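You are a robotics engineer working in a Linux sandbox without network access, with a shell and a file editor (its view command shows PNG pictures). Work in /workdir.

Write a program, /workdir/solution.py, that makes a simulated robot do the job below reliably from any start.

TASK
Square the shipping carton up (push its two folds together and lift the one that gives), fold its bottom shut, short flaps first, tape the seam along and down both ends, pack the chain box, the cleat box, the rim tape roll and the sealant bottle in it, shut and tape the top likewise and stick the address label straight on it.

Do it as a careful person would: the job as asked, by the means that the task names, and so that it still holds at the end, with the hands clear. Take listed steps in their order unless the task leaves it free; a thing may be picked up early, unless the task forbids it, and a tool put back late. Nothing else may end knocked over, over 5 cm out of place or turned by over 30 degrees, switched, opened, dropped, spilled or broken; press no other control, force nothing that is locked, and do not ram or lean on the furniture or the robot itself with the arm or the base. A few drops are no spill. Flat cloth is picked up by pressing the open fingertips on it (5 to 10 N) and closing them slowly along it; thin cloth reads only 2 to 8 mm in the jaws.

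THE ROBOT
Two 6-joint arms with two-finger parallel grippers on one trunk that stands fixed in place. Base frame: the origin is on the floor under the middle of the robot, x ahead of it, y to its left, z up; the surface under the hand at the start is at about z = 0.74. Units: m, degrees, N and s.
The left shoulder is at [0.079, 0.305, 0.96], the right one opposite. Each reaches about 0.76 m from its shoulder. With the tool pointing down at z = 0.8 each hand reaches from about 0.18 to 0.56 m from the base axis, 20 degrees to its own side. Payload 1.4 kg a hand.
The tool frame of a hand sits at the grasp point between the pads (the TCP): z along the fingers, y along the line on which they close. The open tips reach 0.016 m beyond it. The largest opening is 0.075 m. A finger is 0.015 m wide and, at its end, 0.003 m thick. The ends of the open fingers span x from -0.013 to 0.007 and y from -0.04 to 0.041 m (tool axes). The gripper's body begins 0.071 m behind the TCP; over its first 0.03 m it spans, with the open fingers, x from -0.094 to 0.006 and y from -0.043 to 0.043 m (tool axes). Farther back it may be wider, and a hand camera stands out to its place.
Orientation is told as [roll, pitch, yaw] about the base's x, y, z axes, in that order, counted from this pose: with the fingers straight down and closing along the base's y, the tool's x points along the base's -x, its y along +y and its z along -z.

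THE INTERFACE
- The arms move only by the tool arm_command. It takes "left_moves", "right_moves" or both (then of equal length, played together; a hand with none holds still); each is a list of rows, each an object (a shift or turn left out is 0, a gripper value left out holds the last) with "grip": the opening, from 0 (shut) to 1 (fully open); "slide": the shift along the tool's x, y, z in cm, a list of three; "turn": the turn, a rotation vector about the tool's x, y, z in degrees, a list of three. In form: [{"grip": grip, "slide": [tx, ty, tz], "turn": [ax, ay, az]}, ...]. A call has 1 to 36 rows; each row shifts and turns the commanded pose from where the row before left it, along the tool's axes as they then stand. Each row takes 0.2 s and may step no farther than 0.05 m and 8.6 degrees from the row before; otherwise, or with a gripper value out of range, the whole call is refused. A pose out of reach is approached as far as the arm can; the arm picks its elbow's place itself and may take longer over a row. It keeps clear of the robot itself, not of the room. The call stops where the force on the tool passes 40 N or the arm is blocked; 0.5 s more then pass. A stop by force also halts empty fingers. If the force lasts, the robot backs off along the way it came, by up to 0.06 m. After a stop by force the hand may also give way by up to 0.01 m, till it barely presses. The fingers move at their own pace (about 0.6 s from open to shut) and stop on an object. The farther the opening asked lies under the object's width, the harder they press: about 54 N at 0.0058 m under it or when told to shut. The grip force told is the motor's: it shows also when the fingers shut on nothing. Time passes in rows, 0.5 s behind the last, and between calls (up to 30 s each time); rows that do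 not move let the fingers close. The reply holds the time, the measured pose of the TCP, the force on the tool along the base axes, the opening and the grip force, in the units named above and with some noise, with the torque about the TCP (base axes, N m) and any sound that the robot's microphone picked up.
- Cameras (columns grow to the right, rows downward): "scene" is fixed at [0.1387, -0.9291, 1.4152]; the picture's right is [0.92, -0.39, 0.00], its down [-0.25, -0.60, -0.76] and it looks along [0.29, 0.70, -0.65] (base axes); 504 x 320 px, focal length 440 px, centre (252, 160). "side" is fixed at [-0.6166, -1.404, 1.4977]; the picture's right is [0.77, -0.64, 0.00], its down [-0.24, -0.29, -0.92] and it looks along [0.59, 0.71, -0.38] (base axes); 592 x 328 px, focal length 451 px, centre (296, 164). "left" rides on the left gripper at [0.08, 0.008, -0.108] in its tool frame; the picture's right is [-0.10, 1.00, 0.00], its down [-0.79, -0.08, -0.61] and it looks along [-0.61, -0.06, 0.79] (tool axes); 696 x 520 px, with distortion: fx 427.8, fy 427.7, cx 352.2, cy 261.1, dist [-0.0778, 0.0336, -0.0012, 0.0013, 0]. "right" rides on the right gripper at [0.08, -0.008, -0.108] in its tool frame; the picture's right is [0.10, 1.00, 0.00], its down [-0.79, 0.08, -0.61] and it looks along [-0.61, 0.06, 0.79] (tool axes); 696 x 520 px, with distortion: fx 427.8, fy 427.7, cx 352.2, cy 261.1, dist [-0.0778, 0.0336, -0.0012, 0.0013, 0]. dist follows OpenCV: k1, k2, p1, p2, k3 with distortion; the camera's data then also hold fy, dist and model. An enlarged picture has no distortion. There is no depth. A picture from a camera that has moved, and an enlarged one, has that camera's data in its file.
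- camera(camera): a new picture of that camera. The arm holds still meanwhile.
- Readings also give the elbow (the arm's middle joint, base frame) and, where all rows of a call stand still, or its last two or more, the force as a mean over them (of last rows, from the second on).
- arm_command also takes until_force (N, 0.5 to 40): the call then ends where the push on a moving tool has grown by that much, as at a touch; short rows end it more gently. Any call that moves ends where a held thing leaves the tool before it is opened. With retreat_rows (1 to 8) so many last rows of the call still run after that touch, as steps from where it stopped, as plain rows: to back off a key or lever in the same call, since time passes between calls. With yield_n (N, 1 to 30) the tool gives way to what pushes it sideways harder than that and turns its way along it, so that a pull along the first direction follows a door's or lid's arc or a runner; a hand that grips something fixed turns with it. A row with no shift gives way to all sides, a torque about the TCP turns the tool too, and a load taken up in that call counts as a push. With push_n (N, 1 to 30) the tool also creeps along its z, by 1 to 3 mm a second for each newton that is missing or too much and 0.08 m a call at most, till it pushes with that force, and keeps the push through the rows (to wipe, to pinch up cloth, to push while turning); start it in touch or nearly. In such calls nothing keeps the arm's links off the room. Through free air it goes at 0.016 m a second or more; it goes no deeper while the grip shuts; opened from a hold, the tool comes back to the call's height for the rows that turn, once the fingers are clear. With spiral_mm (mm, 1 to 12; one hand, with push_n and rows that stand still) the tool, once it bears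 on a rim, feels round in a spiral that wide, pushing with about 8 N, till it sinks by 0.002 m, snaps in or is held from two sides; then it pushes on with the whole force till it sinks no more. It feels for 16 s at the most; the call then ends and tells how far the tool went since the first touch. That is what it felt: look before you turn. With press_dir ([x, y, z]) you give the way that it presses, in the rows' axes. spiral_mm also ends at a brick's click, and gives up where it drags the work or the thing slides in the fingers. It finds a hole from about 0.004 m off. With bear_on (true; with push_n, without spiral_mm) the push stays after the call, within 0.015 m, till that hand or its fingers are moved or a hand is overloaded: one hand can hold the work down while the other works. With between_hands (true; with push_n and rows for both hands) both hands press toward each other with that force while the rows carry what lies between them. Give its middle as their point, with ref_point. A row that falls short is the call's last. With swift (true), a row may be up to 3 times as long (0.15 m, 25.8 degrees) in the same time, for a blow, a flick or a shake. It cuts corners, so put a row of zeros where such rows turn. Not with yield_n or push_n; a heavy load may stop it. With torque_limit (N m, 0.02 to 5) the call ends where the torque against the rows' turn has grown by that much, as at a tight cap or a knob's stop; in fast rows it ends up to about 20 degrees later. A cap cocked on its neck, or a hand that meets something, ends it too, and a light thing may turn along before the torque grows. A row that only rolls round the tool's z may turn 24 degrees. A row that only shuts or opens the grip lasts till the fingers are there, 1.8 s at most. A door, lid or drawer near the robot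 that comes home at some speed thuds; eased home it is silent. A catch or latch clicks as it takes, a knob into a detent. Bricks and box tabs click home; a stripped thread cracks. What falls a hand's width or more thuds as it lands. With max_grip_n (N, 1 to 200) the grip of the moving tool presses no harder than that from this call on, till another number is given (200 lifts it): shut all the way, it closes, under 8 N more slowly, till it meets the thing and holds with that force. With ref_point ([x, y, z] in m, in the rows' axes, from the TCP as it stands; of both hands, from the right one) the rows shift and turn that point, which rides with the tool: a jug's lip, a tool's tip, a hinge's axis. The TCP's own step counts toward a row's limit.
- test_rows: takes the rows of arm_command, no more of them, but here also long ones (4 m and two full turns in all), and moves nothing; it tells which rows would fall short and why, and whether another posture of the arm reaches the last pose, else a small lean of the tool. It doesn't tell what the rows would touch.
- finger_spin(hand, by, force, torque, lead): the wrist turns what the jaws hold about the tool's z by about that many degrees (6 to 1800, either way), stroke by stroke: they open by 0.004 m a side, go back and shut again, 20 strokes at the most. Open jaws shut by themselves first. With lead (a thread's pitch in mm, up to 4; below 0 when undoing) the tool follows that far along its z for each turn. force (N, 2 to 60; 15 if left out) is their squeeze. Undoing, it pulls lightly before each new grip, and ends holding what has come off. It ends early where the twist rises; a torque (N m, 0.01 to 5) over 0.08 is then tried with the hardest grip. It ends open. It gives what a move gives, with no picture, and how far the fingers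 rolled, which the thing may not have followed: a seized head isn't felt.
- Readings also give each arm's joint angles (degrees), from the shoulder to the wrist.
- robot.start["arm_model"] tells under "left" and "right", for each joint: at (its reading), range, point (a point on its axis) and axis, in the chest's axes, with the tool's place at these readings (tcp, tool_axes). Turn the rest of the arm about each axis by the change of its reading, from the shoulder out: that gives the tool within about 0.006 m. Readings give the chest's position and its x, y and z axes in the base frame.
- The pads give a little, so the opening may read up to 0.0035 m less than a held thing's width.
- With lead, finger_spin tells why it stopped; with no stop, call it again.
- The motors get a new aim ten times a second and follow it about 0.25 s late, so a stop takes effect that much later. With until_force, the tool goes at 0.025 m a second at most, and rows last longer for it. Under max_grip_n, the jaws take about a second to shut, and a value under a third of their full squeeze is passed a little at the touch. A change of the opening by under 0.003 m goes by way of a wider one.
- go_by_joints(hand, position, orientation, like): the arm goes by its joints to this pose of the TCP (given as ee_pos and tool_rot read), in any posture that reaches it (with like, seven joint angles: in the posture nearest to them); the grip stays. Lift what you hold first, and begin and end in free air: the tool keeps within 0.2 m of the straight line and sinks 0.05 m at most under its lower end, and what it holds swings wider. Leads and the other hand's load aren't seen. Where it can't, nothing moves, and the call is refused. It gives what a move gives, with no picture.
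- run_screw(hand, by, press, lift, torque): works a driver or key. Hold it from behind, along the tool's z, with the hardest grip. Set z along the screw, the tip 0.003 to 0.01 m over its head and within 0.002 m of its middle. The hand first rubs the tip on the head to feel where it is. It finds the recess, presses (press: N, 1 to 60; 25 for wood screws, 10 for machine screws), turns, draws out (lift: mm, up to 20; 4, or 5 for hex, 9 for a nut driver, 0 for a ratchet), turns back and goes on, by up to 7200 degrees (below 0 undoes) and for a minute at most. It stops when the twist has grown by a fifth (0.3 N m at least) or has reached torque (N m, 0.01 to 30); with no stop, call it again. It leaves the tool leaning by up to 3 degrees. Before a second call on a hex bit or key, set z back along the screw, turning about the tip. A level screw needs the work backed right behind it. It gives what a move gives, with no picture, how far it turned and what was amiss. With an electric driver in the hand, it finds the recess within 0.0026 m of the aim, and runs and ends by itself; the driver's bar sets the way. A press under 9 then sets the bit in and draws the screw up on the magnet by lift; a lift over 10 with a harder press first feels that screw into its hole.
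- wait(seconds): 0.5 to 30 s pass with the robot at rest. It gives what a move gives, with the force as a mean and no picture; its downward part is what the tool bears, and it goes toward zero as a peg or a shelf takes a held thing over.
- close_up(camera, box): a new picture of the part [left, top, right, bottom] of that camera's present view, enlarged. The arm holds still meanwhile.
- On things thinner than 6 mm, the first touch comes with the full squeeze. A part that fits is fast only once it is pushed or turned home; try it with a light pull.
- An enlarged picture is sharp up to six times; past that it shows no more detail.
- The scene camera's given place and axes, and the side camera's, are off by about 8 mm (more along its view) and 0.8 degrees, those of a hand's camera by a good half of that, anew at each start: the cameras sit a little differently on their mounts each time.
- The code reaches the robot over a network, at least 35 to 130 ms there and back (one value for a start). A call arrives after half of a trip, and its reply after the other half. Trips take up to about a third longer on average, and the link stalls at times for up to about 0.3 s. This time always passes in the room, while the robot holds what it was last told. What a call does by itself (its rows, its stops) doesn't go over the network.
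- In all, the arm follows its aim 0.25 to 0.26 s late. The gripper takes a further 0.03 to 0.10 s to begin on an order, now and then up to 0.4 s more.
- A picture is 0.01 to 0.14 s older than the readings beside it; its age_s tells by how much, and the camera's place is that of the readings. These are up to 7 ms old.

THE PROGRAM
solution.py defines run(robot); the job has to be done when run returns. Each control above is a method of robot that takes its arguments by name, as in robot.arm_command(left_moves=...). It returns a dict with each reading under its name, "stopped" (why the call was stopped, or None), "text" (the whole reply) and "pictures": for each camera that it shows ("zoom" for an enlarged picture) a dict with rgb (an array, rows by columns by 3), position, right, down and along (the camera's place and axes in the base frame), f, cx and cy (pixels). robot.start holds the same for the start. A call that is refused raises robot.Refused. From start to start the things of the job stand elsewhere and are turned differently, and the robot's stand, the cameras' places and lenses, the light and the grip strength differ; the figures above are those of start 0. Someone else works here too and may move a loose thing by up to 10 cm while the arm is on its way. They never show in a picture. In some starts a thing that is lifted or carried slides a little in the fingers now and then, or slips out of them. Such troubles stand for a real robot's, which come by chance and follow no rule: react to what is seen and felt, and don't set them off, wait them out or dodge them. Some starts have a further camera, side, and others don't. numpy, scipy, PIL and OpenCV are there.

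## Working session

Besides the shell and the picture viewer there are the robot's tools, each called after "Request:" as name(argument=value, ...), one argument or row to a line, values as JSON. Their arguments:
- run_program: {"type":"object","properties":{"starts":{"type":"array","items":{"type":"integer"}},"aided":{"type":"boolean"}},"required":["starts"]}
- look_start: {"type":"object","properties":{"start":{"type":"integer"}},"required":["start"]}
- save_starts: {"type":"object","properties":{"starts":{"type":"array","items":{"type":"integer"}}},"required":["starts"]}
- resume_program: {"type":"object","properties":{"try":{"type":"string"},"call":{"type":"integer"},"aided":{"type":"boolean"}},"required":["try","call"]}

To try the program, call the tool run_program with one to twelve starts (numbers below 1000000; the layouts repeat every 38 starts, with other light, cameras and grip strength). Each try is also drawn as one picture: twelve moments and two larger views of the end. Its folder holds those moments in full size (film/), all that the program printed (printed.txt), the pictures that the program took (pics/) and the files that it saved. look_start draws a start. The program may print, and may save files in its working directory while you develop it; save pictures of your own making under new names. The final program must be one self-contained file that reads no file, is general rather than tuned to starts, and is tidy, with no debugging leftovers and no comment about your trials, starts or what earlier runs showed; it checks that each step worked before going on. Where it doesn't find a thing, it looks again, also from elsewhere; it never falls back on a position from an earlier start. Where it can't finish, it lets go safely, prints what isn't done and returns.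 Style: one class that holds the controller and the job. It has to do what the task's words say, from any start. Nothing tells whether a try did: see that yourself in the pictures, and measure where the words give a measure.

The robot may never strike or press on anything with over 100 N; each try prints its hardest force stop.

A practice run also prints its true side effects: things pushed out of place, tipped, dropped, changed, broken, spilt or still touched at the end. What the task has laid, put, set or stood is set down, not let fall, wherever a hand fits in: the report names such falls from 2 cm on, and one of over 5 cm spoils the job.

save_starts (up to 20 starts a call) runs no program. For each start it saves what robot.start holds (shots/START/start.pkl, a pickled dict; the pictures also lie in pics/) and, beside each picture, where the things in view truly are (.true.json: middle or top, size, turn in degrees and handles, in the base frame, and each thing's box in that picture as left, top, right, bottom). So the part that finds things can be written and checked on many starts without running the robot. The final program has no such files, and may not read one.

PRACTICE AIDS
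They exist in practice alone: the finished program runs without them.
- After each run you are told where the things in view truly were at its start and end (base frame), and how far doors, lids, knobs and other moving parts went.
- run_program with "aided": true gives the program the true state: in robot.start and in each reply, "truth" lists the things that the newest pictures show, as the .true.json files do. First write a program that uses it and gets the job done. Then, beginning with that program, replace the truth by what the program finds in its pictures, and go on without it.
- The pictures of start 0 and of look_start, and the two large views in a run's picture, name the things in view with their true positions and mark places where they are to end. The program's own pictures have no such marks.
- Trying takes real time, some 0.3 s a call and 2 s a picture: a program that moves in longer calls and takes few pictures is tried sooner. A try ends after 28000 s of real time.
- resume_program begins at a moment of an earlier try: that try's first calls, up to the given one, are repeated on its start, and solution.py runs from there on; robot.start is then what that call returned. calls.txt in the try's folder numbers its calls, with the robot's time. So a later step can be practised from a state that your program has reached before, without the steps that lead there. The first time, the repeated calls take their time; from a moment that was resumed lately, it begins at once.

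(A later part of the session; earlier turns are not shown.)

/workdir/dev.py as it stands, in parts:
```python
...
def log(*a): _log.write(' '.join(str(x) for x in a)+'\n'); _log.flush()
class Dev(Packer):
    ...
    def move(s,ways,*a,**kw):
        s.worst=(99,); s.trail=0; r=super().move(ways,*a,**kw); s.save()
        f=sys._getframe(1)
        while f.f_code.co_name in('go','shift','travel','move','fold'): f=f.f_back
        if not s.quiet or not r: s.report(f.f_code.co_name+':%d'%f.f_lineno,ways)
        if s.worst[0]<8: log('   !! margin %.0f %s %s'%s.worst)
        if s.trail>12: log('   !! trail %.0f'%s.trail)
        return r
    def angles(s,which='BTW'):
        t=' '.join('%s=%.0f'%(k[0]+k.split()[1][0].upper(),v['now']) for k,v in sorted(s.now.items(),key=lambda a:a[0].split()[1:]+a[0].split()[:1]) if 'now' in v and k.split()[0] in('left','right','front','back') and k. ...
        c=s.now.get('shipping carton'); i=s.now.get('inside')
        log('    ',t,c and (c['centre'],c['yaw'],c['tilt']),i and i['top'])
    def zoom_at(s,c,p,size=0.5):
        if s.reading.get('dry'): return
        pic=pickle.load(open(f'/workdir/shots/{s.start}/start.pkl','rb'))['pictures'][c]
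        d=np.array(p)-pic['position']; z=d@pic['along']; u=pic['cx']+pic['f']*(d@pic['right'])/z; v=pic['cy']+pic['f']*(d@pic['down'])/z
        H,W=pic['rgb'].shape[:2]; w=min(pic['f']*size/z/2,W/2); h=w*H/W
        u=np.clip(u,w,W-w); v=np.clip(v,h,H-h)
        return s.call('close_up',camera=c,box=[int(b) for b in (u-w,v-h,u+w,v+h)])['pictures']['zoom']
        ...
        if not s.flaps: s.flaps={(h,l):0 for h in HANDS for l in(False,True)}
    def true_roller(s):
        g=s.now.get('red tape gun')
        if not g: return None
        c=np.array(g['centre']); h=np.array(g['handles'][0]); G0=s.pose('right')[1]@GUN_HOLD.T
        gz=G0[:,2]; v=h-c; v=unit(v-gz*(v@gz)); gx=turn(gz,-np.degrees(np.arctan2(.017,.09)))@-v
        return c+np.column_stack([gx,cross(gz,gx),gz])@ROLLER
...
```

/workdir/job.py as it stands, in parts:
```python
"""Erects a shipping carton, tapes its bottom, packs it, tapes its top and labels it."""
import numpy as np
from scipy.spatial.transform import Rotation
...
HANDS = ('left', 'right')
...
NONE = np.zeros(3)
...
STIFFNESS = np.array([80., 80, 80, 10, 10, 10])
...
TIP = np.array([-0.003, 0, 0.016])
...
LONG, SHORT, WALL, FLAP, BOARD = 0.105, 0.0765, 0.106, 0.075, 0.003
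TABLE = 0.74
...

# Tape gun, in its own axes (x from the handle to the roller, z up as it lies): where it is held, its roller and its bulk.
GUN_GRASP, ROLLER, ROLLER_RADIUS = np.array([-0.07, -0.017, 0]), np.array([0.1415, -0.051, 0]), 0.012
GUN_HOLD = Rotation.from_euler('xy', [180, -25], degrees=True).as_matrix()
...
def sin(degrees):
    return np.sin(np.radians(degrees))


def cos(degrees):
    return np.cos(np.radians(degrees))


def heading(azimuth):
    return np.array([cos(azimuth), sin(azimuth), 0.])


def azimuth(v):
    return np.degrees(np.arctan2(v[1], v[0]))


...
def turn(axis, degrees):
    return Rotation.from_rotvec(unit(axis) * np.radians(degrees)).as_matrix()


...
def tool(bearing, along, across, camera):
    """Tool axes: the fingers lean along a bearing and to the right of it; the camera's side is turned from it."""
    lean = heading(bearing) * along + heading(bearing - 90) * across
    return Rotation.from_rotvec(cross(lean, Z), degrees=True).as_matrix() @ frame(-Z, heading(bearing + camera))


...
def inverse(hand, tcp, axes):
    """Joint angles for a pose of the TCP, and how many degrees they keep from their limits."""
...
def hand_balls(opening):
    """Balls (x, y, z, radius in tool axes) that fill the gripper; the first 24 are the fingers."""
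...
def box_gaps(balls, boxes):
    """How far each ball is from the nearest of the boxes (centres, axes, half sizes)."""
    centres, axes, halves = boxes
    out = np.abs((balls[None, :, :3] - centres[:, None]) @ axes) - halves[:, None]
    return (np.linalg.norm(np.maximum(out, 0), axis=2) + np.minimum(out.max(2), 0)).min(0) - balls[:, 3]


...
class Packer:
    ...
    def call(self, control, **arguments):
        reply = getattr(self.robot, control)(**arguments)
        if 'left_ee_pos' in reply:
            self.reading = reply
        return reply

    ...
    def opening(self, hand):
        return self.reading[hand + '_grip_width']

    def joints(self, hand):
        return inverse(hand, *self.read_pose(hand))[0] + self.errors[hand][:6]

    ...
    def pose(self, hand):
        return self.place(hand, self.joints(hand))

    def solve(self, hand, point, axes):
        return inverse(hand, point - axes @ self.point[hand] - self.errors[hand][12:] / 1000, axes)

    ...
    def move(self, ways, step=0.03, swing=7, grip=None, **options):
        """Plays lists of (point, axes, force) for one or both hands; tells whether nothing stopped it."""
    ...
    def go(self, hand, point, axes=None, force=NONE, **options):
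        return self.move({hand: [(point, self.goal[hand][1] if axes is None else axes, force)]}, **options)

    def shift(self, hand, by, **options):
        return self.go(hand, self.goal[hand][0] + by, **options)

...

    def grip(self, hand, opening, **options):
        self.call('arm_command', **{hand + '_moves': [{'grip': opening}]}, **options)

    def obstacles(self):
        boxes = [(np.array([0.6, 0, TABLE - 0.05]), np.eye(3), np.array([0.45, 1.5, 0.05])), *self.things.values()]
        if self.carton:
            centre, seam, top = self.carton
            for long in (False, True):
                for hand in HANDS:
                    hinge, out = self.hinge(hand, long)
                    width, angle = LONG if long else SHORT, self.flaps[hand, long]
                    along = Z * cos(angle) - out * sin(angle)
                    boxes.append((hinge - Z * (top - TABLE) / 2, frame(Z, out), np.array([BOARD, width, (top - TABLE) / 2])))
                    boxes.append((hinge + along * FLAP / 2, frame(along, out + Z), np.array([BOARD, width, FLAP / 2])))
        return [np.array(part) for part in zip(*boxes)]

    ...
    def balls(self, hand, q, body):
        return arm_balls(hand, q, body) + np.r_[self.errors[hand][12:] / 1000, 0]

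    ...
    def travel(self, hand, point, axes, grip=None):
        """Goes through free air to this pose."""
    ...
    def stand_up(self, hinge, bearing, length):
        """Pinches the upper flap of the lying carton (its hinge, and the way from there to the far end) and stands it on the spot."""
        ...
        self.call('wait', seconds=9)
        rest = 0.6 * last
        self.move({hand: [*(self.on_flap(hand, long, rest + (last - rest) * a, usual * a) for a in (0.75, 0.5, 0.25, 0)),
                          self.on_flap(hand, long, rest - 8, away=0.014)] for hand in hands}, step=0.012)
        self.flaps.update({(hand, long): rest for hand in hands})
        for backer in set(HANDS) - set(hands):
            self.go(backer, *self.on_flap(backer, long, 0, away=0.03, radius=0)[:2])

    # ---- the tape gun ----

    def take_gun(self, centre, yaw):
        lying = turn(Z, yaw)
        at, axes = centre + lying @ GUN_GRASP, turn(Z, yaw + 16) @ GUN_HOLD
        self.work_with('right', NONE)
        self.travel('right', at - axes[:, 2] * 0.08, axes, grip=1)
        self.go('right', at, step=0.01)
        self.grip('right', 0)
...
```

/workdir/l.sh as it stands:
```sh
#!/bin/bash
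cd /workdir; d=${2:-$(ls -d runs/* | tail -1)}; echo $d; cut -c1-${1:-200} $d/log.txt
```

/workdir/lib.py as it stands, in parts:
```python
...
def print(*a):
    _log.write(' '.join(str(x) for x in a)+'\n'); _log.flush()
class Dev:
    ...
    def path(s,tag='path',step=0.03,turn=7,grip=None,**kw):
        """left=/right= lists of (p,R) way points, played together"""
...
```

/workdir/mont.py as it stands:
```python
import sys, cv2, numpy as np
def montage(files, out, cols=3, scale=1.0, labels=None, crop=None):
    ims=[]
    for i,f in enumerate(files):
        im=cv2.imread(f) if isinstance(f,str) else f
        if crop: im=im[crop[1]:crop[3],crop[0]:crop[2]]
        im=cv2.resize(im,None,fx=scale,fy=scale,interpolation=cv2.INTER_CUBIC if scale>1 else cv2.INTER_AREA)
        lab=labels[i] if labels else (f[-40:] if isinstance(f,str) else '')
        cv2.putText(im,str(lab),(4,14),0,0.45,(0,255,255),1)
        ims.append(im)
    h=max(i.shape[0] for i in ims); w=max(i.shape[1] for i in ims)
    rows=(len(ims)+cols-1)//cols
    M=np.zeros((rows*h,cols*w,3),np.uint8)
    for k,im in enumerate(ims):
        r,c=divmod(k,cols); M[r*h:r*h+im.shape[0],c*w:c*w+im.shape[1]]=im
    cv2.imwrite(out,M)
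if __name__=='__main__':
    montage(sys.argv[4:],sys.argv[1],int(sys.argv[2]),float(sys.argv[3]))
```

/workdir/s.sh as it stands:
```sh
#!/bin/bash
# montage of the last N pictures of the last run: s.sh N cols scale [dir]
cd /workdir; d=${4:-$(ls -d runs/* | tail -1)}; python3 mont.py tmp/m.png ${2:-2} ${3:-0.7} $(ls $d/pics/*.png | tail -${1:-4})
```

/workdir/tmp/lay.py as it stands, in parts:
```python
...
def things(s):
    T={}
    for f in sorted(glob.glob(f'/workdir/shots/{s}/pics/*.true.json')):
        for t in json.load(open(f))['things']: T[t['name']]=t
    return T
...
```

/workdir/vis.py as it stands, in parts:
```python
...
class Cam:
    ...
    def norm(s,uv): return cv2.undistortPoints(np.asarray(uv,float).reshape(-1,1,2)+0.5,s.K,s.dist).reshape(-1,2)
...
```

```bash
cd /workdir; ./l.sh 200; ./s.sh 2 2 1
```

```text
runs/055_start37
resumed 285.3 285.3
[135 286s] lay_down:412 |l [0.286 -0.111 0.858] e[-1 -1 0] a0 F[1 -1 -1] w0
[136 287s] lay_down:412 |r [0.477 -0.298 0.859] e[-2 -1 1] a0 F[0 1 0] w0
[138 297s] lay_down:413 |l [0.333 -0.059 0.869] e[1 -2 -1] a0 F[-2 1 2] w0 |r [0.53 -0.25 0.871] e[-2 0 1] a0 F[0 0 0] w0
     fT=1 lT=1 rT=-0 ([0.43, -0.151, 0.895], -44.0, 180) None
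[139 301s] run:9 |l [0.3 0.199 0.98 ] e[0 -1 0] a0 F[0 0 0] w0
   !! margin 8 left [23  4 96 80 90  3]
[140 306s] stand_up:395 |r [0.331 -0.258 0.925] e[-2 -2 1] a0 F[5 5 -2] w60
[141 308s] stand_up:396 |r [0.366 -0.221 0.894] e[-2 -2 0] a0 F[3 4 -1] w60
[143 315s] stand_up:398 |r [0.455 -0.104 0.896] e[-3 -2 3] a0 F[0 1 -1] w3
[145 317s] stand_up:400 |r [0.449 -0.11 0.946] e[-3 -1 -2] a0 F[0 0 0] w34
     fT=2 lT=1 rT=-0 ([0.457, -0.1, 0.795], -47.0, 90) None
```

View /workdir/tmp/m.png

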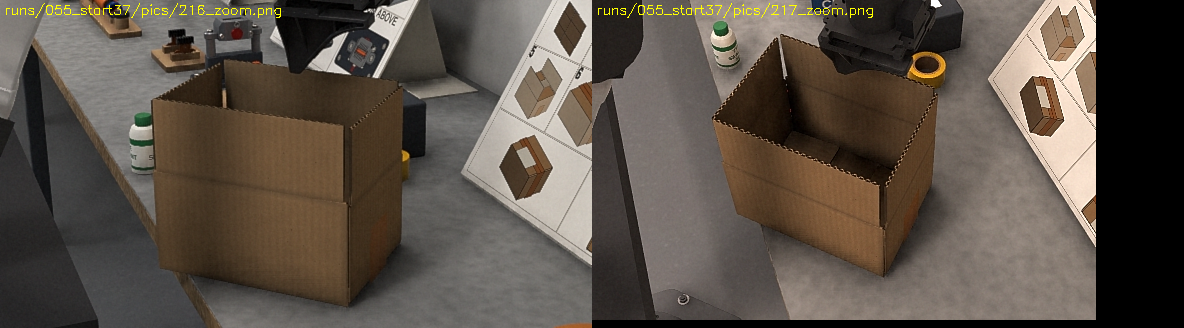

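```bash
cd /workdir
cat > tmp/fit.py <<'E'
import sys; sys.path.insert(0,'/workdir')
from job import *
import itertools
psi=135; D=heading(psi); N=heading(psi-90); c=np.array([.41,-.15,TABLE]); A=np.column_stack([D,N,Z])
def boxes(c):
    return (np.array([c+D*.105+Z*.09,c-D*.105+Z*.09,c+N*.0765+Z*.092,c-N*.0765+Z*.092,c]),np.array([A]*5),
       np.array([[.0015,.078,.09],[.0015,.078,.09],[.107,.0015,.092],[.107,.0015,.092],[.1,.07,.008]]))
HB=hand_balls(.058); B=boxes(c)
ors=[(a,b,k) for a in range(-35,31,5) for b in range(-30,31,5) for k in range(0,360,10)]
Rs=np.array([tool(psi,*o) for o in ors]); rel=np.einsum('oij,bj->obi',Rs,HB[:,:3])
for h in HANDS:
  for z in (.78,.79,.805,.825):
    print(h,z)
    for n in (.045,.03,.015,0,-.015,-.03,-.045):
        row=''
        for a in (.06,.045,.03,.015,0,-.015,-.03,-.045,-.06):
            p=c+D*a+N*n; p[2]=z
            P=(rel+p-c)@A
            # quick: walls
            def seg(u,w,lim,top):
                d=lim-np.abs(u); up=P[...,2]-top
                return np.where(up>0,np.hypot(d,up),d)
            g=np.minimum(np.minimum(seg(P[...,0],0,.1035,.179),seg(P[...,1],0,.075,.183)),P[...,2]-.004)-HB[:,3]
            g=g.min(1); best=None
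            for i in np.argsort(-g)[:400]:
                if inverse(h,p,Rs[i])[1]>8: best=i; break
            row+=' %3d(%3d%4d%4d)'%(g[best]*1e3,*ors[best]) if best is not None and g[best]>-.003 else ' '*17
        print('%4d'%(n*1e3),row)
E
time python3 tmp/fit.py
```

```text
left 0.78
  45                                                                                                                                                          
  30                                                                                                         -2(-30  30  30)  -1(-35  30  30)                 
  15                                                                                                                          -2(-35   0 330)                 
   0                                                                                                                                                          
 -15                                                                                                                          -2(-35   0  30)                 
 -30                                                                                                         -2(-30 -30 330)  -1(-35 -30 330)                 
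 -45                                                                                                                                                          
left 0.79
  45                                     -1(-10  15 260)  -1(-10  15 260)  -1(-15  15 260)  -2(-20  15 260)  -2(-20  15 260)                                  
  30                                                                                                         -2(-30  30  30)  -1(-35  30  30)                 
  15                                                                                                                          -2(-35   0 330)                 
   0                                                                                                                                                          
 -15                                                                                                                          -2(-35   0  30)                 
 -30                                                                                                         -2(-30 -30 330)  -1(-35 -30 330)                 
 -45                    -2( -5 -15  80)  -1(-10 -15 100)  -1(-10 -15 100)  -1(-10 -15 100)  -1(-15 -15 100)  -2(-20 -15 100)  -2(-20 -15 100)                 
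left 0.805
  45    0(-10  25 320)   1( -5  10 280)   4(-10  10 280)   5(-15  10 260)   5(-20  10 260)   5(-20  10 260)   5(-20  10 260)   3(-25  10 250)   3(-25  10 250)
  30                     0( -5   0 270)   0(-10   0 270)   0(-10   0 270)   0(-15   0 260)   0(-15   0 260)  -1(-20   0 260)  -1(-35  30  30)                 
  15                                                                                                                          -2(-35   0 330)                 
   0                                                                                                                                                          
 -15                                                                                                                          -2(-35   0  30)                 
 -30                     0( -5   0  90)   0( -5   0  90)   0(-10   0  90)   0(-15   0 100)   0(-15   0 100)  -1(-20   0 100)  -1(-35 -30 330)                 
 -45    0( -5 -20  40)   3( -5 -10  70)   4(-10 -10  80)   5(-15 -10 100)   5(-20 -10 100)   5(-20 -10 100)   5(-20 -10 100)   2(-25 -10 100)   2(-25 -10 100)
left 0.825
  45    2(-15  30 330)   3(-10   5 300)  11(-10   0 280)  19(-10   0 270)  16(-15   0 270)  14(-20   0 260)  14(-20   0 260)  11(-25   0 260)   9(-25   0 250)
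  30    9(-15  15 350)  10(-15  15 340)   9(-10 -10 270)  12(-10 -10 270)  10(-15 -10 260)  10(-15 -10 260)   8(-20  -5 270)   7(-20 -10 250)   6(-25 -10 250)
  15   14(-10   5 350)  12(-15   5 350)   0(-10 -10 270)   0(-10 -10 270)   0(-15 -10 270)  -1(-15 -15 250)  -1(-20 -15 250)  -1(-20 -15 250)                 
   0   17(-10   0   0)  12(-15   0   0)                                                                                                                       
 -15   15(-10 -10   0)  12(-15  -5  10)   6(-15 -15  10)   0(-15  10  90)   0(-15  10  90)                                    -2(-35   0  30)                 
 -30   10(-10 -15  20)  10(-15 -15  20)   9(-10  10  90)  10(-10  10 100)  10(-15  10 100)   8(-20   5  90)   8(-20  10 100)   4(-25   5  90)   3(-30   0  90)
 -45    2( -5 -20  40)   4(-10 -10  50)  11(-10   0  80)  19(-10   0  90)  16(-15   0  90)  14(-20   0 100)  14(-20   0 100)  11(-25   0 100)   8(-30  -5 100)
right 0.78
  45    0( 20  20 320)   1( 15  20 320)   1( 10  20 320)   1( 10  20 320)   0( -5  20 330)                                                                    
  30    7( 30  15 340)   6( 25  10 330)   8( 15  15 340)   4(  5  10 330)   0( -5  10 330)   2(-10  25 170)   2(-15  15 180)   2(-25  25 180)   4(-30  20 180)
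  15    5( 30   5 340)   5( 20   5 340)   7( 15   0 340)   3( 10  15 350)  -1(  0  10 180)   2(-10  20 170)   3(-15  15 170)   1(-25  20 170)   4(-30  20 170)
   0    3( 30 -15 350)   2( 20 -10 340)   3( 15   0 350)   3( 10   5 350)  -1(  0  10   0)   3(-10  -5 170)   3(-15   0 170)   2(-20  10 160)   3(-30  15 170)
 -15    5( 30  -5  20)   5( 20  -5  20)   7( 15   0  20)   3( 10 -15  10)  -1(  0 -10   0)   3(-10 -15 170)   7(-15   0 160)   5(-20  -5 160)   5(-30  -5 160)
 -30    7( 30 -15  20)   6( 25 -10  30)   8( 15 -15  20)   4(  5 -10  30)   0( -5 -10  30)   4( -5 -10 150)   8(-15 -15 160)   6(-25 -10 150)   7(-30 -15 160)
 -45    0( 20 -20  40)   1( 15 -20  40)   1( 10 -20  40)   1( 10 -20  40)   0( -5 -20  30)   1(-10 -20 140)   1(-10 -20 140)   1(-15 -20 140)   0(-20 -20 140)
right 0.79
  45    0( 20  20 320)   1( 15  20 320)   1( 10  20 320)   1( 10  20 320)   0( -5  20 330)                                                                    
  30    8( 25  15 340)   9( 20  15 340)  10( 15  15 340)   4(  5  10 330)   0( -5  10 330)   2(-10  25 170)   3(-20  15 180)   2(-25  25 180)   4(-30  20 180)
  15    6( 25   0 340)   7( 20   0 340)   8( 15   0 340)   3( 10  15 350)  -1(  0   0 180)   2(-10  20 170)   4(-15   0 180)   4(-20   0 180)   4(-30  20 170)
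   0    4( 25   0 350)   5( 20   0  10)   5( 15   0 350)   3( 10   5 350)  -1(  0   5   0)   3(-10  -5 170)   5(-15   0 170)   5(-20   0 170)   4(-25   0 170)
 -15    6( 25   0  20)   7( 20   0  20)   8( 15   0  20)   3( 10 -15  10)  -1(  0 -20   0)   3(-10 -15 170)   8(-15   0 160)   7(-20   0 160)   6(-25   0 160)
 -30    8( 25 -15  20)   9( 20 -15  20)  10( 15 -15  20)   4(  5 -10  30)   0( -5 -10  30)   4( -5 -10 150)  10(-15 -15 160)   9(-20 -15 160)   8(-25 -15 160)
 -45    0( 20 -20  40)   1( 15 -20  40)   1( 10 -20  40)   1( 10 -20  40)   0( -5 -20  30)   1(-10 -20 140)   1(-10 -20 140)   1(-15 -20 140)   0(-20 -20 140)
right 0.805
  45    3( 30  15 310)   3( 25  15 310)   4( 20  15 310)   4( 15  15 310)   0( -5  20 320)  -1(-15  25 320)                                                   
  30   10( 20  15 340)  10( 20  20 350)  11( 15  20 340)   5(  5  10 330)   0( -5  10 330)   3(-10  30 170)   7(-15  20 180)   7(-20  20 180)   6(-25  20 180)
  15   16( 25  10 350)  15( 20  10 350)  12( 15  15 350)   5(  5   5 340)   0(  0   0 180)   2(-10  20 170)  10(-15  15 180)  13(-20  10 180)  13(-25  10 180)
   0   16( 25   0   0)  15( 20   0   0)  11( 15  -5 350)   3( 10   5 350)   0(  0   0 180)   3(-10  -5 170)  11(-15   5 170)  15(-20   0 180)  16(-25   0 180)
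 -15   16( 25 -10  10)  15( 20 -10  10)  12( 15 -15  10)   5(  5  -5  20)   0(  0   0   0)   5( -5  -5 160)  12(-15 -15 170)  15(-20 -10 170)  16(-25 -10 170)
 -30   10( 20 -15  20)  10( 20 -20  10)  11( 15 -20  20)   5(  5 -10  30)   0(  0   0  90)   5( -5 -10 150)  11(-15 -20 160)  10(-20 -20 170)  10(-20 -15 160)
 -45    5( 20 -10  80)   5( 20 -10  80)   5( 20 -10  80)   5( 20 -10  80)   5(-20 -10 100)   5(-20 -10 100)   5(-20 -10 100)   5(-20 -10 100)   5(-20 -10 100)
right 0.825
  45    3( 30  15 310)   3( 30  20 310)   4( 20  15 310)   4( 15  15 310)   2(-10  20 320)                                                                    
  30   12(  0  25 350)  12( -5  25 350)  11( 10  25 350)   9(  0  15 340)   2(  0  15   0)   8( -5  20 180)   9(-10  25 180)   8(-15  25 180)   6( -5  30 170)
  15   20(  5  15   0)  19( 15  15   0)  16( 10  15   0)   9(  5  20   0)   2(  0   0   0)   9( -5  20 180)  16(-10  15 180)  19(-15  15 180)  17(-25  15 180)
   0   21( 15   0   0)  21( 15   0   0)  16( 10   0   0)   9(  5  10   0)   2(  0   0 180)   9( -5 -10 180)  16(-10   0 180)  21(-15   0 180)  21(-15   0 180)
 -15   20(  5 -15   0)  19( 15 -15   0)  16( 10 -15   0)   9(  5 -20   0)   2(  0   0   0)   9( -5 -20 180)  16(-10 -15 180)  19(-15 -15 180)  20( -5 -15 180)
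 -30   12(  0 -25  10)  12( -5 -25  10)  13(  0  10  90)  13(  0  10  90)  13(  0  10  90)  13(  0  10  90)  13(  0  10  90)  12(  0 -25 170)  12(  0 -25 170)
 -45   10( 25   0  80)  16( 15   0  90)  18( 10   0  90)  19( 10   0  90)  18(-10   0  90)  19( 10   0  90)  18(-10   0  90)  16(-15   0  90)  10(-25   0 100)
real	0m15.308s
user	0m14.087s
sys	0m1.305s
```

```bash
cd /workdir
python3 tmp/lay.py
```

```text
(no output)
```

View /workdir/tmp/m.png

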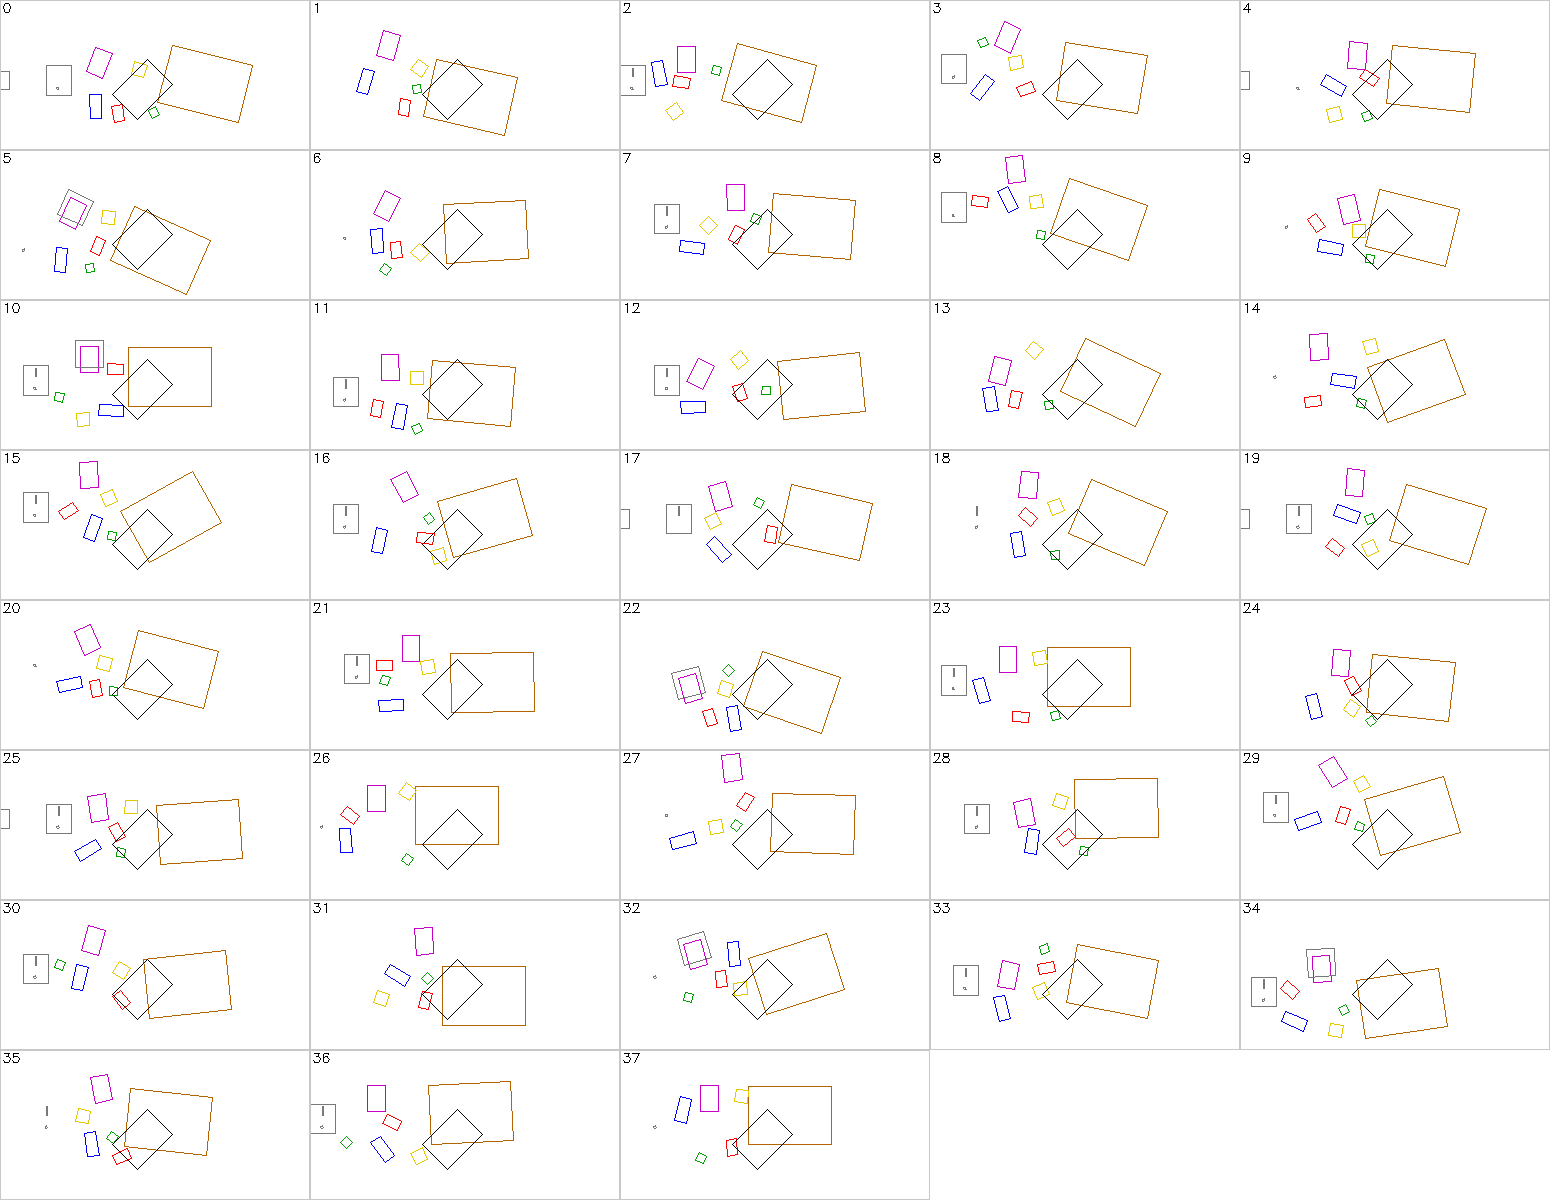

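```bash
cd /workdir; cat > tmp/fit2.py <<'E'
import sys; sys.path.insert(0,'/workdir')
from job import *
psi=135; D=heading(psi); N=heading(psi-90); c=np.array([.405,-.155,TABLE]); A=np.column_stack([D,N,Z])
def scan(name,z,w,cams,As,Ns,leans=range(-20,31,5)):
    HB=hand_balls(w); ors=[(l,k) for l in leans for k in cams]
    Rs=np.array([tool(psi+k,l,0,0) for l,k in ors]); rel=np.einsum('oij,bj->obi',Rs,HB[:,:3])
    print(name,z,'    '+''.join('%-16d'%(a*1e3) for a in As))
    for n in Ns:
        row=''
        for a in As:
            p=c+D*a+N*n; p[2]=z; P=(rel+p-c)@A
            def seg(u,lim,top):
                d=lim-np.abs(u); up=P[...,2]-top
                return np.where(up>0,np.hypot(d,up),d)
            g=(np.minimum(seg(P[...,0],.1035,.179),seg(P[...,1],.075,.183))-HB[:,3]).min(1)
            for i in np.argsort(-g):
                m=inverse('right',p,Rs[i])[1]
                if m>8: row+=' %3d(%3d%4d m%2d)'%(g[i]*1e3,*ors[i],m); break
            else: row+=' '*16
        print('%9d'%(n*1e3),row)
scan('chain',.797,.057,[-10,-5,0,5,10,170,175,180,185,190],(.045,.035,.025,-.025,-.035,-.045),(.02,.01,0,-.01,-.02))
scan('roll',.797,.063,range(0,360,5),(.065,.055,.045,-.045,-.055,-.065),(.02,.01,0,-.01,-.02))
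scan('cleat',.822,.052,[80,85,90,95,100,260,265,270,275,280],(.01,0,-.01),(.04,.03,.02,-.02,-.03,-.04))
scan('bottle',.822,.035,range(0,360,5),(.01,0,-.01),(.05,.04,-.04,-.05))
E
python3 tmp/fit2.py; python3 -c "
import sys; sys.path.insert(0,'tmp')
from lay import things
T=things(37)
for k in ('chain box','cleat box','rim tape roll','sealant bottle','address label','label feeder'): print(T.get(k) or things(34).get(k))"
```

```text
chain 0.797     45              35              25              -25             -35             -45             
       20    8( 25 -10 m37)   7( 20 -10 m38)   6( 15 -10 m38)   4( 15 185 m 9)   5( 20 185 m 9)   5( 25 185 m 9)
       10    9( 20 -10 m40)  10( 20 -10 m39)   6( 15 -10 m40)   5( 15 185 m 9)   9( 20 185 m 9)   8( 20 180 m13)
        0    8( 20   5 m32)   9( 20  -5 m37)   5( 15 -10 m41)   5( 15 170 m25)   9( 20 185 m 8)   8( 20 175 m18)
      -10    9( 20  10 m31)  10( 20  10 m30)   6( 15  10 m33)   6( 15 170 m24)  10( 20 170 m25)   9( 20 170 m23)
      -20    8( 25  10 m28)   7( 20  10 m31)   6( 15  10 m34)   6( 15 170 m24)   7( 20 170 m24)   8( 25 170 m25)
roll 0.797     65              55              45              -45             -55             -65             
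       20   10( 30 345 m42)   9( 25 345 m42)   9( 25 345 m40)   2( 25 185 m 9)   0( 30 185 m 8)   0( 20 180 m10)
       10   11( 30 350 m38)  12( 25 355 m35)   9( 20 350 m40)   8( 20 180 m13)   9( 25 180 m13)   9( 30 180 m12)
        0    9( 30   5 m27)  12( 25   0 m33)   8( 20   5 m32)   8( 20 175 m18)  12( 25 180 m12)   9( 30 175 m18)
      -10   11( 30  10 m25)  12( 25   5 m31)   9( 20  10 m31)   9( 20 170 m23)  12( 25 175 m18)  11( 30 170 m23)
      -20   10( 30  15 m23)   9( 25  15 m27)   9( 25  15 m25)   9( 25 165 m30)   9( 25 165 m28)  10( 30 165 m29)
cleat 0.822     10              0               -10             
       40  -40(-20  90 m60) -40(-20  90 m60) -40(-20  90 m59)
       30  -35(-20  95 m60) -35(-20  95 m60) -35(-20  95 m59)
       20  -34(-10  90 m48) -34(-10  90 m47) -34(-10  90 m46)
      -20    5(-10  90 m52)   5(-10  90 m51)   5(-10  90 m51)
      -30   11(-10  85 m53)  11(-10  85 m52)  11(-10  85 m52)
      -40   14( -5  80 m47)  14( -5  80 m47)  14( -5 100 m46)
bottle 0.822     10              0               -10             
       50    6( 20 310 m 8)   0( 15 310 m 8)  -3(  0 315 m 9)
       40   10(  5 315 m 9)   6(  0 315 m 8)   1( -5 315 m 8)
      -40   14( -5 105 m47)  14( -5  75 m47)  14( -5 105 m46)
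      -50   16(  0  90 m42)  16(  0  90 m42)  16(  0  90 m41)
{'name': 'chain box', 'centre': [0.539, 0.225, 0.754], 'size': [0.105, 0.05, 0.028], 'yaw': -13.0, 'tilt': 0, 'foot_top_z': [0.74, 0.768], 'box': [246, 156, 275, 169]}
{'name': 'cleat box', 'centre': [0.376, 0.013, 0.753], 'size': [0.07, 0.045, 0.026], 'yaw': -174.0, 'tilt': 0, 'foot_top_z': [0.74, 0.766], 'box': [219, 182, 248, 200]}
{'name': 'rim tape roll', 'centre': [0.598, -0.029, 0.753], 'size': [0.056, 0.056, 0.027], 'yaw': -8.0, 'tilt': 0, 'foot_top_z': [0.74, 0.767], 'box': [299, 177, 317, 192]}
{'name': 'sealant bottle', 'centre': [0.329, 0.147, 0.777], 'size': [0.036, 0.036, 0.074], 'yaw': -115.0, 'tilt': 0, 'foot_top_z': [0.74, 0.814], 'box': [200, 159, 213, 184]}
{'name': 'address label', 'centre': [0.59, 0.11, 0.815], 'size': [0.076, 0.114, 0.0], 'yaw': -90.0, 'tilt': 0, 'foot_top_z': [0.814, 0.816], 'box': [268, 148, 308, 158]}
{'name': 'label feeder', 'centre': [0.527, 0.146, 0.777], 'size': [0.12, 0.118, 0.075], 'yaw': -87.0, 'tilt': 0, 'foot_top_z': [0.74, 0.815], 'box': [306, 119, 362, 164]}
```

```bash
cd /workdir; cat > tmp/fit3.py <<'E'
import sys; sys.path.insert(0,'/workdir')
from job import *
from scipy.optimize import minimize
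psi=135; D=heading(psi); N=heading(psi-90); c=np.array([.405,-.155,TABLE]); A=np.column_stack([D,N,Z])
IT={'chain':(.0525,.025,0,.057,.796),'cleat':(.035,.0225,0,.052,.794),'roll':(0,0,.028,.063,.795),'bottle':(0,0,.018,.032,.826)}
HB={k:hand_balls(v[3]) for k,v in IT.items()}
def outline(k,a,n,cam,off):
    L,W,r,_,_=IT[k]; u=np.array([cos(cam),-sin(cam)]); v=np.array([-u[1],u[0]]); ctr=np.array([a,n])-u*off
    return ctr,u,v
def sd(P,k,o):
    L,W,r=IT[k][:3]; ctr,u,v=o; q=np.abs((P-ctr)@np.c_[u,v])-[L,W]
    return np.linalg.norm(np.maximum(q,0),axis=1)+np.minimum(q.max(1),0)-r
def pts(k,o):
    L,W,r=IT[k][:3]; ctr,u,v=o
    return np.array([ctr+u*L*i+v*W*j for i in(-1,1) for j in(-1,1)])
def parts(x):
    out={}; O={}
    for k,(a,n,lean,cam,off) in zip(IT,x.reshape(4,5)*[1e-3,1e-3,1,1,1e-3]):
        p=c+D*a+N*n; p[2]=IT[k][4]; R=tool(psi+cam,lean,0,0); P=(p+HB[k][:,:3]@R.T-c)@A
        def seg(u,lim,top):
            d=lim-np.abs(u); up=P[:,2]-top
            return np.where(up>0,np.hypot(d,up),d)
        out['h'+k]=(np.minimum(seg(P[:,0],.1035,.179),seg(P[:,1],.075,.183))-HB[k][:,3])*1e3+1
        out['m'+k]=np.array([inverse('right',p,R)[1]-8])
        O[k]=outline(k,a,n,cam,off); out['w'+k]=(np.array([.1035,.075])-np.abs(pts(k,O[k]))-IT[k][2]).ravel()*1e3
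    for k in IT:
        for j in IT:
            if j!=k: out['g'+k+j]=(sd(pts(k,O[k]),j,O[j])-IT[k][2])*1e3
    out['b']=np.array([22-O['bottle'][0][0]*1e3,22+O['bottle'][0][0]*1e3])
    return out
for x0 in ([-40,5,20,180,0, 60,-25,25,12,0, 50,32,25,-20,4, 0,-50,0,90,4],[40,15,20,-8,0, -60,-25,25,168,0, -55,30,25,190,4, 10,-50,0,90,4],
           [40,25,20,-8,0, 60,-30,25,10,0, -55,10,25,180,4, -10,-50,0,90,4],[-40,15,20,180,0, 60,25,25,-12,0, 55,-32,25,20,4, -10,-50,0,90,4],[40,25,20,-8,0, -60,10,25,180,0, 55,-35,25,20,4, -10,-50,0,90,4]):
    b=[(None,None),(None,None),(-20,28),(None,None),(-20,20)]+[(None,None),(None,None),(-20,28),(None,None),(-12,15)]+[(None,None),(None,None),(-20,28),(None,None),(4,4)]*2+[(None,None)]
    o=minimize(lambda y:-y[-1],np.r_[x0,0.],method='SLSQP',bounds=b,constraints=dict(type='ineq',fun=lambda y:np.concatenate(list(parts(y[:-1]).values()))-y[-1]),options=dict(maxiter=60,eps=.05))
    P=parts(o.x[:-1]); print(round(o.x[-1],1),np.round(o.x[:-1]).astype(int).reshape(4,5).tolist(),{k:round(v.min(),1) for k,v in P.items() if v.min()<o.x[-1]+1.5})
E
time python3 tmp/fit3.py
```

```text
9.4 [[-40, 9, 23, 178, -1], [43, -27, 25, 16, -12], [70, 30, 28, -26, 4], [-13, -52, 0, 89, 4]] {'hchain': np.float64(9.4), 'mchain': np.float64(9.4), 'wchain': np.float64(9.4), 'hcleat': np.float64(9.4), 'wcleat': np.float64(9.4), 'hroll': np.float64(9.4), 'wroll': np.float64(9.4), 'wbottle': np.float64(9.4), 'gchaincleat': np.float64(9.4), 'gcleatbottle': np.float64(9.4), 'grollcleat': np.float64(9.4), 'gbottlecleat': np.float64(9.4), 'b': np.float64(9.4)}
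5.2 [[31, 29, 23, -17, -4], [-29, -33, 23, 161, -12], [-74, 11, 28, 178, 4], [17, -29, -1, 90, 4]] {'hchain': np.float64(5.2), 'wchain': np.float64(5.2), 'hcleat': np.float64(5.2), 'wcleat': np.float64(5.2), 'hroll': np.float64(5.2), 'mroll': np.float64(5.2), 'wroll': np.float64(5.2), 'hbottle': np.float64(5.4), 'gchaincleat': np.float64(5.2), 'gcleatchain': np.float64(5.4), 'grollcleat': np.float64(5.2), 'gbottlechain': np.float64(5.2), 'gbottlecleat': np.float64(5.2), 'b': np.float64(5.2)}
7.6 [[23, 31, 16, -26, 20], [44, -31, 26, 19, -12], [-71, -33, 28, 152, 4], [-10, -50, 0, 90, 4]] {'hchain': np.float64(7.6), 'wchain': np.float64(7.6), 'hcleat': np.float64(7.6), 'wcleat': np.float64(7.6), 'hroll': np.float64(7.8), 'wroll': np.float64(7.6), 'gcleatchain': np.float64(7.6), 'gcleatbottle': np.float64(7.6), 'grollchain': np.float64(7.8), 'gbottlecleat': np.float64(7.6)}
9.2 [[-34, -4, 16, 169, -4], [43, 27, 25, -15, -12], [70, -31, 28, 27, 4], [13, -52, 0, 92, 4]] {'hchain': np.float64(9.2), 'wchain': np.float64(9.2), 'hcleat': np.float64(9.2), 'wcleat': np.float64(9.2), 'hroll': np.float64(9.2), 'wroll': np.float64(9.2), 'wbottle': np.float64(9.2), 'gchaincleat': np.float64(9.2), 'grollcleat': np.float64(9.2), 'gbottlechain': np.float64(9.2), 'b': np.float64(9.2)}
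9.4 [[29, 25, 20, -18, -1], [-54, -29, 25, 162, 0], [70, -30, 28, 26, 4], [12, -52, 0, 92, 4]] {'hchain': np.float64(9.4), 'wchain': np.float64(9.4), 'hcleat': np.float64(9.4), 'wcleat': np.float64(9.4), 'hroll': np.float64(9.4), 'wroll': np.float64(9.4), 'wbottle': np.float64(9.4), 'gchaincleat': np.float64(9.4), 'gcleatchain': np.float64(9.4), 'gcleatbottle': np.float64(9.4), 'grollchain': np.float64(9.4), 'grollbottle': np.float64(10.8), 'gbottlecleat': np.float64(9.4), 'gbottleroll': np.float64(10.8), 'b': np.float64(9.4)}
real	0m10.435s
user	0m19.987s
sys	0m0.099s
```

```bash
cd /workdir; python3 - <<'E'
s=open('job.py').read()
s=s.replace('''
# Tape gun, in its own''','''
# Goods: half sizes, the width that the jaws take, and weight.
GOODS = {'rim tape roll': (np.array([0.028, 0.028, 0.0135]), 0.056, 0.3), 'cleat box': (np.array([0.035, 0.0225, 0.013]), 0.045, 0.5),
         'chain box': (np.array([0.0525, 0.025, 0.014]), 0.05, 1.5), 'sealant bottle': (np.array([0.018, 0.018, 0.037]), 0.024, 0.6)}
# How they go in: the fingertips' place along and across the seam, the hand's lean and turn, and the grip's offset from the middle.
PACKING = {'rim tape roll': (0.064, 0.03, 25, -22, 0.002), 'cleat box': (0.047, -0.027, 23, 16, -0.008),
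           'chain box': (-0.043, 0.009, 21, 176, 0.003), 'sealant bottle': (-0.011, -0.05, 0, 90, 0.004)}
HANDOVER = np.array([0.33, 0.06, TABLE])

# Tape gun, in its own''')
s=s.replace('''    def grip(self''','''    def settle(self, hand, within=0.002):
        """Makes up for sag and friction till the hand is where it is meant to be."""
        for _ in range(3):
            point, axes, force = self.goal[hand]
            miss = point - self.pose(hand)[0]
            if not within < np.linalg.norm(miss) < 0.03:
                break
            levers = self.levers(hand, self.joints(hand))[0]
            self.go(hand, point, axes, force + np.linalg.solve(levers.T @ (levers / STIFFNESS[:, None]), miss))

    def grip(self''')
s=s.replace('''        return self.go(hand, self.goal[hand][0] + by, **options)''','''        point, axes, force = self.goal[hand]
        return self.go(hand, point + by, axes, force, **options)''')
s=s.replace('''    def obstacles(self):
        boxes = [(np.array([0.6, 0, TABLE - 0.05]), np.eye(3), np.array([0.45, 1.5, 0.05])), *self.things.values()]''','''    def obstacles(self, but=None):
        boxes = [(np.array([0.6, 0, TABLE - 0.05]), np.eye(3), np.array([0.45, 1.5, 0.05])),
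                 *(box for name, box in self.things.items() if name != but)]''')
s=s.replace('''    # ---- the tape gun ----''','''    # ---- the goods ----

    @staticmethod
    def hold(name, foot, yaw, lean, offset=0., sideways=0):
        """Pose of the fingertips that hold one of the goods by its top."""
        depth = 0.015 - 0.01 * max(sin(lean), 0) + 0.02 * abs(sin(sideways)) / 2
        return foot + Z * (2 * GOODS[name][0][2] - depth) + heading(yaw) * offset, tool(yaw, lean, sideways, 0)

    def fit(self, hand, name, pose):
        """How well the open hand fits here: in millimetres of room or degrees of reach, whichever is less."""
        q, margin = self.solve(hand, *pose)
        margin = min(margin, self.solve(hand, pose[0] + Z * 0.05, pose[1])[1]) - 5
        if margin < 0:
            return margin - 20
        return min(margin, box_gaps(self.balls(hand, q, hand_balls(self.span(name))), self.obstacles(name)).min() * 1000)

    @staticmethod
    def span(name):
        return min(GOODS[name][1] + 0.018, 0.075)

    def yaws(self, name):
        """The ways that the hand may be turned to take one of the goods."""
        _, axes, half = self.things[name]
        return range(0, 360, 15) if half[0] == half[1] else azimuth(axes[:, 0]) + np.array([0, 180])

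    def foot(self, name):
        return np.r_[self.things[name][0][:2], TABLE]

    def carry(self, hand, name, take, put, over, fall):
        """Takes one of the goods at one pose and sets it down at another, coming in from over it."""
        half, width, weight = GOODS[name]
        self.travel(hand, take[0] + Z * 0.05, take[1], grip=self.span(name) / 0.075)
        self.go(hand, take[0] + Z * 0.02, step=0.012)
        self.settle(hand)
        self.shift(hand, -Z * 0.02, step=0.008)
        self.grip(hand, 0, max_grip_n=25)
        centre, axes, _ = self.things.pop(name)
        middle = TIP + (centre - take[0]) @ take[1]
        self.load[hand] = weight, middle
        self.cargo[hand] = np.array([[*middle + (axes * half) @ side @ take[1], min(half)]
                                     for side in np.vstack([np.eye(3), -np.eye(3)]) * (1 - min(half) / half)])
        self.go(hand, take[0] + Z * 0.06, step=0.015)
        self.travel(hand, put[0] + Z * over, put[1])
        self.settle(hand)
        self.shift(hand, -Z * (over - fall - 0.015), step=0.012)
        self.settle(hand)
        self.shift(hand, -Z * 0.015, step=0.006)
        self.load[hand], self.cargo[hand] = (0, NONE), np.zeros((0, 4))
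        self.move({hand: [self.goal[hand]]}, grip={hand: (self.opening(hand) + 0.009) / 0.075})
        self.go(hand, put[0] + Z * over, step=0.012)

    def pack(self, name):
        along, across, lean, camera, offset = PACKING[name]
        centre, seam, _ = self.carton
        tip = centre + heading(seam) * along + heading(seam - 90) * across + Z * 0.008
        put = self.hold(name, tip - heading(seam + camera) * offset, seam + camera, lean, offset)
        take = max((self.hold(name, self.foot(name), yaw, lean, offset) for yaw in self.yaws(name)),
                   key=lambda pose: self.fit('right', name, pose))
        self.carry('right', name, take, put, 0.19, 0.011)

    def set_aside(self, hand, name, foot, yaw):
        def worth(way):
            grasp, lean, sideways, end = way
            return (min(self.fit(hand, name, self.hold(name, self.foot(name), grasp, lean, 0, sideways)),
                        self.fit(hand, name, self.hold(name, foot, end, lean)), 8) - abs(sideways) / 8 - abs(lean) / 30)

        half = GOODS[name][0]
        ends = range(0, 360, 45) if half[0] == half[1] else (yaw, yaw + 180)
        grasp, lean, sideways, end = max(itertools.product(self.yaws(name), (-30, -15, 0, 15), (0, -15, 15, -30, 30), ends), key=worth)
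        self.carry(hand, name, self.hold(name, self.foot(name), grasp, lean, 0, sideways), self.hold(name, foot, end, lean), 0.06, 0.001)
        self.things[name] = foot + Z * half[2], turn(Z, yaw), half

    # ---- the tape gun ----''')
s=s.replace("import numpy as np","import itertools\n\nimport numpy as np",1)
open('job.py','w').write(s)
s=open('dev.py').read()
s=s.replace("    def true_roller","""    def true_things(s):
        for k in GOODS:
            t=s.truth[k]; s.things[k]=(np.array(t['centre']),turn(Z,t['yaw']),GOODS[k][0])
        t=s.truth['address label']; s.things['feeder']=(np.r_[t['centre'][:2],.777]+heading(t['yaw']+90)*.025,turn(Z,t['yaw']),np.array([.06,.059,.0375]))
    def where(s,*names):
        c,seam,_=s.carton
        for k in names:
            t=s.now.get(k)
            log('    ',k,t and (t['centre'],t['yaw'],t['tilt'],np.round((np.array(t['centre'])-c)@np.column_stack([heading(seam),heading(seam-90),Z])*1000)))
    def true_roller""")
s=s.replace("in('go','shift','travel','move','fold')","in('go','shift','travel','move','fold','settle')")
open('dev.py','w').write(s)
E
cat > tmp/t6.py <<'E'
import sys; sys.path.insert(0,'/workdir')
from job import *
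for n,lean in (('chain',21),('roll',25)):
  for p in ((.33,.06),(.33,.02),(.31,.08),(.36,.08)):
    print(n,p,[(y,int(min(inverse('right',np.r_[p,z]-tool(y,lean,0,0)@TIP,tool(y,lean,0,0))[1] for z in (.755,.81)))) for y in range(0,360,20)])
E
python3 tmp/t6.py; tail -3 runs/055_start37/calls.txt
```

```text
chain (0.33, 0.06) [(0, 1), (20, -21), (40, -46), (60, -53), (80, -29), (100, -5), (120, 17), (140, 28), (160, 10), (180, -23), (200, -47), (220, -61), (240, -63), (260, -53), (280, -31), (300, 4), (320, 23), (340, 24)]
chain (0.33, 0.02) [(0, -1), (20, -25), (40, -49), (60, -49), (80, -24), (100, 0), (120, 22), (140, 31), (160, 16), (180, 2), (200, -20), (220, -31), (240, -31), (260, -19), (280, 2), (300, 16), (320, 31), (340, 21)]
chain (0.31, 0.08) [(0, 5), (20, -17), (40, -41), (60, -57), (80, -33), (100, -9), (120, 13), (140, 30), (160, 12), (180, -22), (200, -48), (220, -64), (240, -68), (260, -60), (280, -41), (300, -2), (320, 18), (340, 27)]
chain (0.36, 0.08) [(0, 0), (20, -24), (40, -48), (60, -52), (80, -28), (100, -4), (120, 17), (140, 19), (160, -24), (180, -58), (200, -82), (220, -95), (240, -96), (260, -85), (280, -63), (300, -30), (320, 15), (340, 21)]
roll (0.33, 0.06) [(0, 2), (20, -21), (40, -46), (60, -53), (80, -29), (100, -5), (120, 18), (140, 27), (160, 6), (180, -33), (200, -60), (220, -75), (240, -77), (260, -66), (280, -43), (300, -1), (320, 21), (340, 25)]
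roll (0.33, 0.02) [(0, 0), (20, -24), (40, -49), (60, -49), (80, -24), (100, 0), (120, 23), (140, 29), (160, 12), (180, -6), (200, -32), (220, -45), (240, -45), (260, -32), (280, -5), (300, 13), (320, 30), (340, 23)]
roll (0.31, 0.08) [(0, 6), (20, -17), (40, -41), (60, -57), (80, -33), (100, -9), (120, 14), (140, 29), (160, 9), (180, -32), (200, -61), (220, -78), (240, -82), (260, -74), (280, -52), (300, -20), (320, 16), (340, 29)]
roll (0.36, 0.08) [(0, 0), (20, -24), (40, -48), (60, -52), (80, -28), (100, -4), (120, 18), (140, 17), (160, -31), (180, -69), (200, -95), (220, -109), (240, -110), (260, -98), (280, -74), (300, -38), (320, 13), (340, 22)]
168 316.6 s arm_command
169 316.6 s close_up
170 316.7 s close_up
```

```bash
cd /workdir; cat > solution.py <<'E'
import sys; sys.path.insert(0,'/workdir')
from dev import *
import job
def run(robot):
    d=Dev(robot,37,'055_start37'); d.quiet=False
    d.call('camera',camera='side'); d.call('camera',camera='scene')
    d.carton=(np.array([.403,-.155,TABLE]),133,.848); d.flaps={k:0 for k in d.flaps}; d.true_things(); log(d.things)
    d.shift('right',Z*.03)
    rest={'right':(np.array([.3,-.38,.98]),tool(0,0,0,180)),'left':(np.array([.3,.36,.98]),tool(0,0,0,180))}
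    d.travel('right',*rest['right'])
    d.set_aside('left','sealant bottle',np.array([.33,.3,TABLE]),0); d.where('sealant bottle')
    for name in ('cleat box','rim tape roll','chain box','sealant bottle'):
        d.set_aside('left',name,HANDOVER,325); d.travel('left',*rest['left']); d.where(name)
        d.pack(name); d.where(name); d.angles('T'); d.travel('right',*rest['right'])
    d.zoom_at('scene',d.carton[0]+Z*.1,.4); d.where(*GOODS)
E
```

```text
(no output)
```

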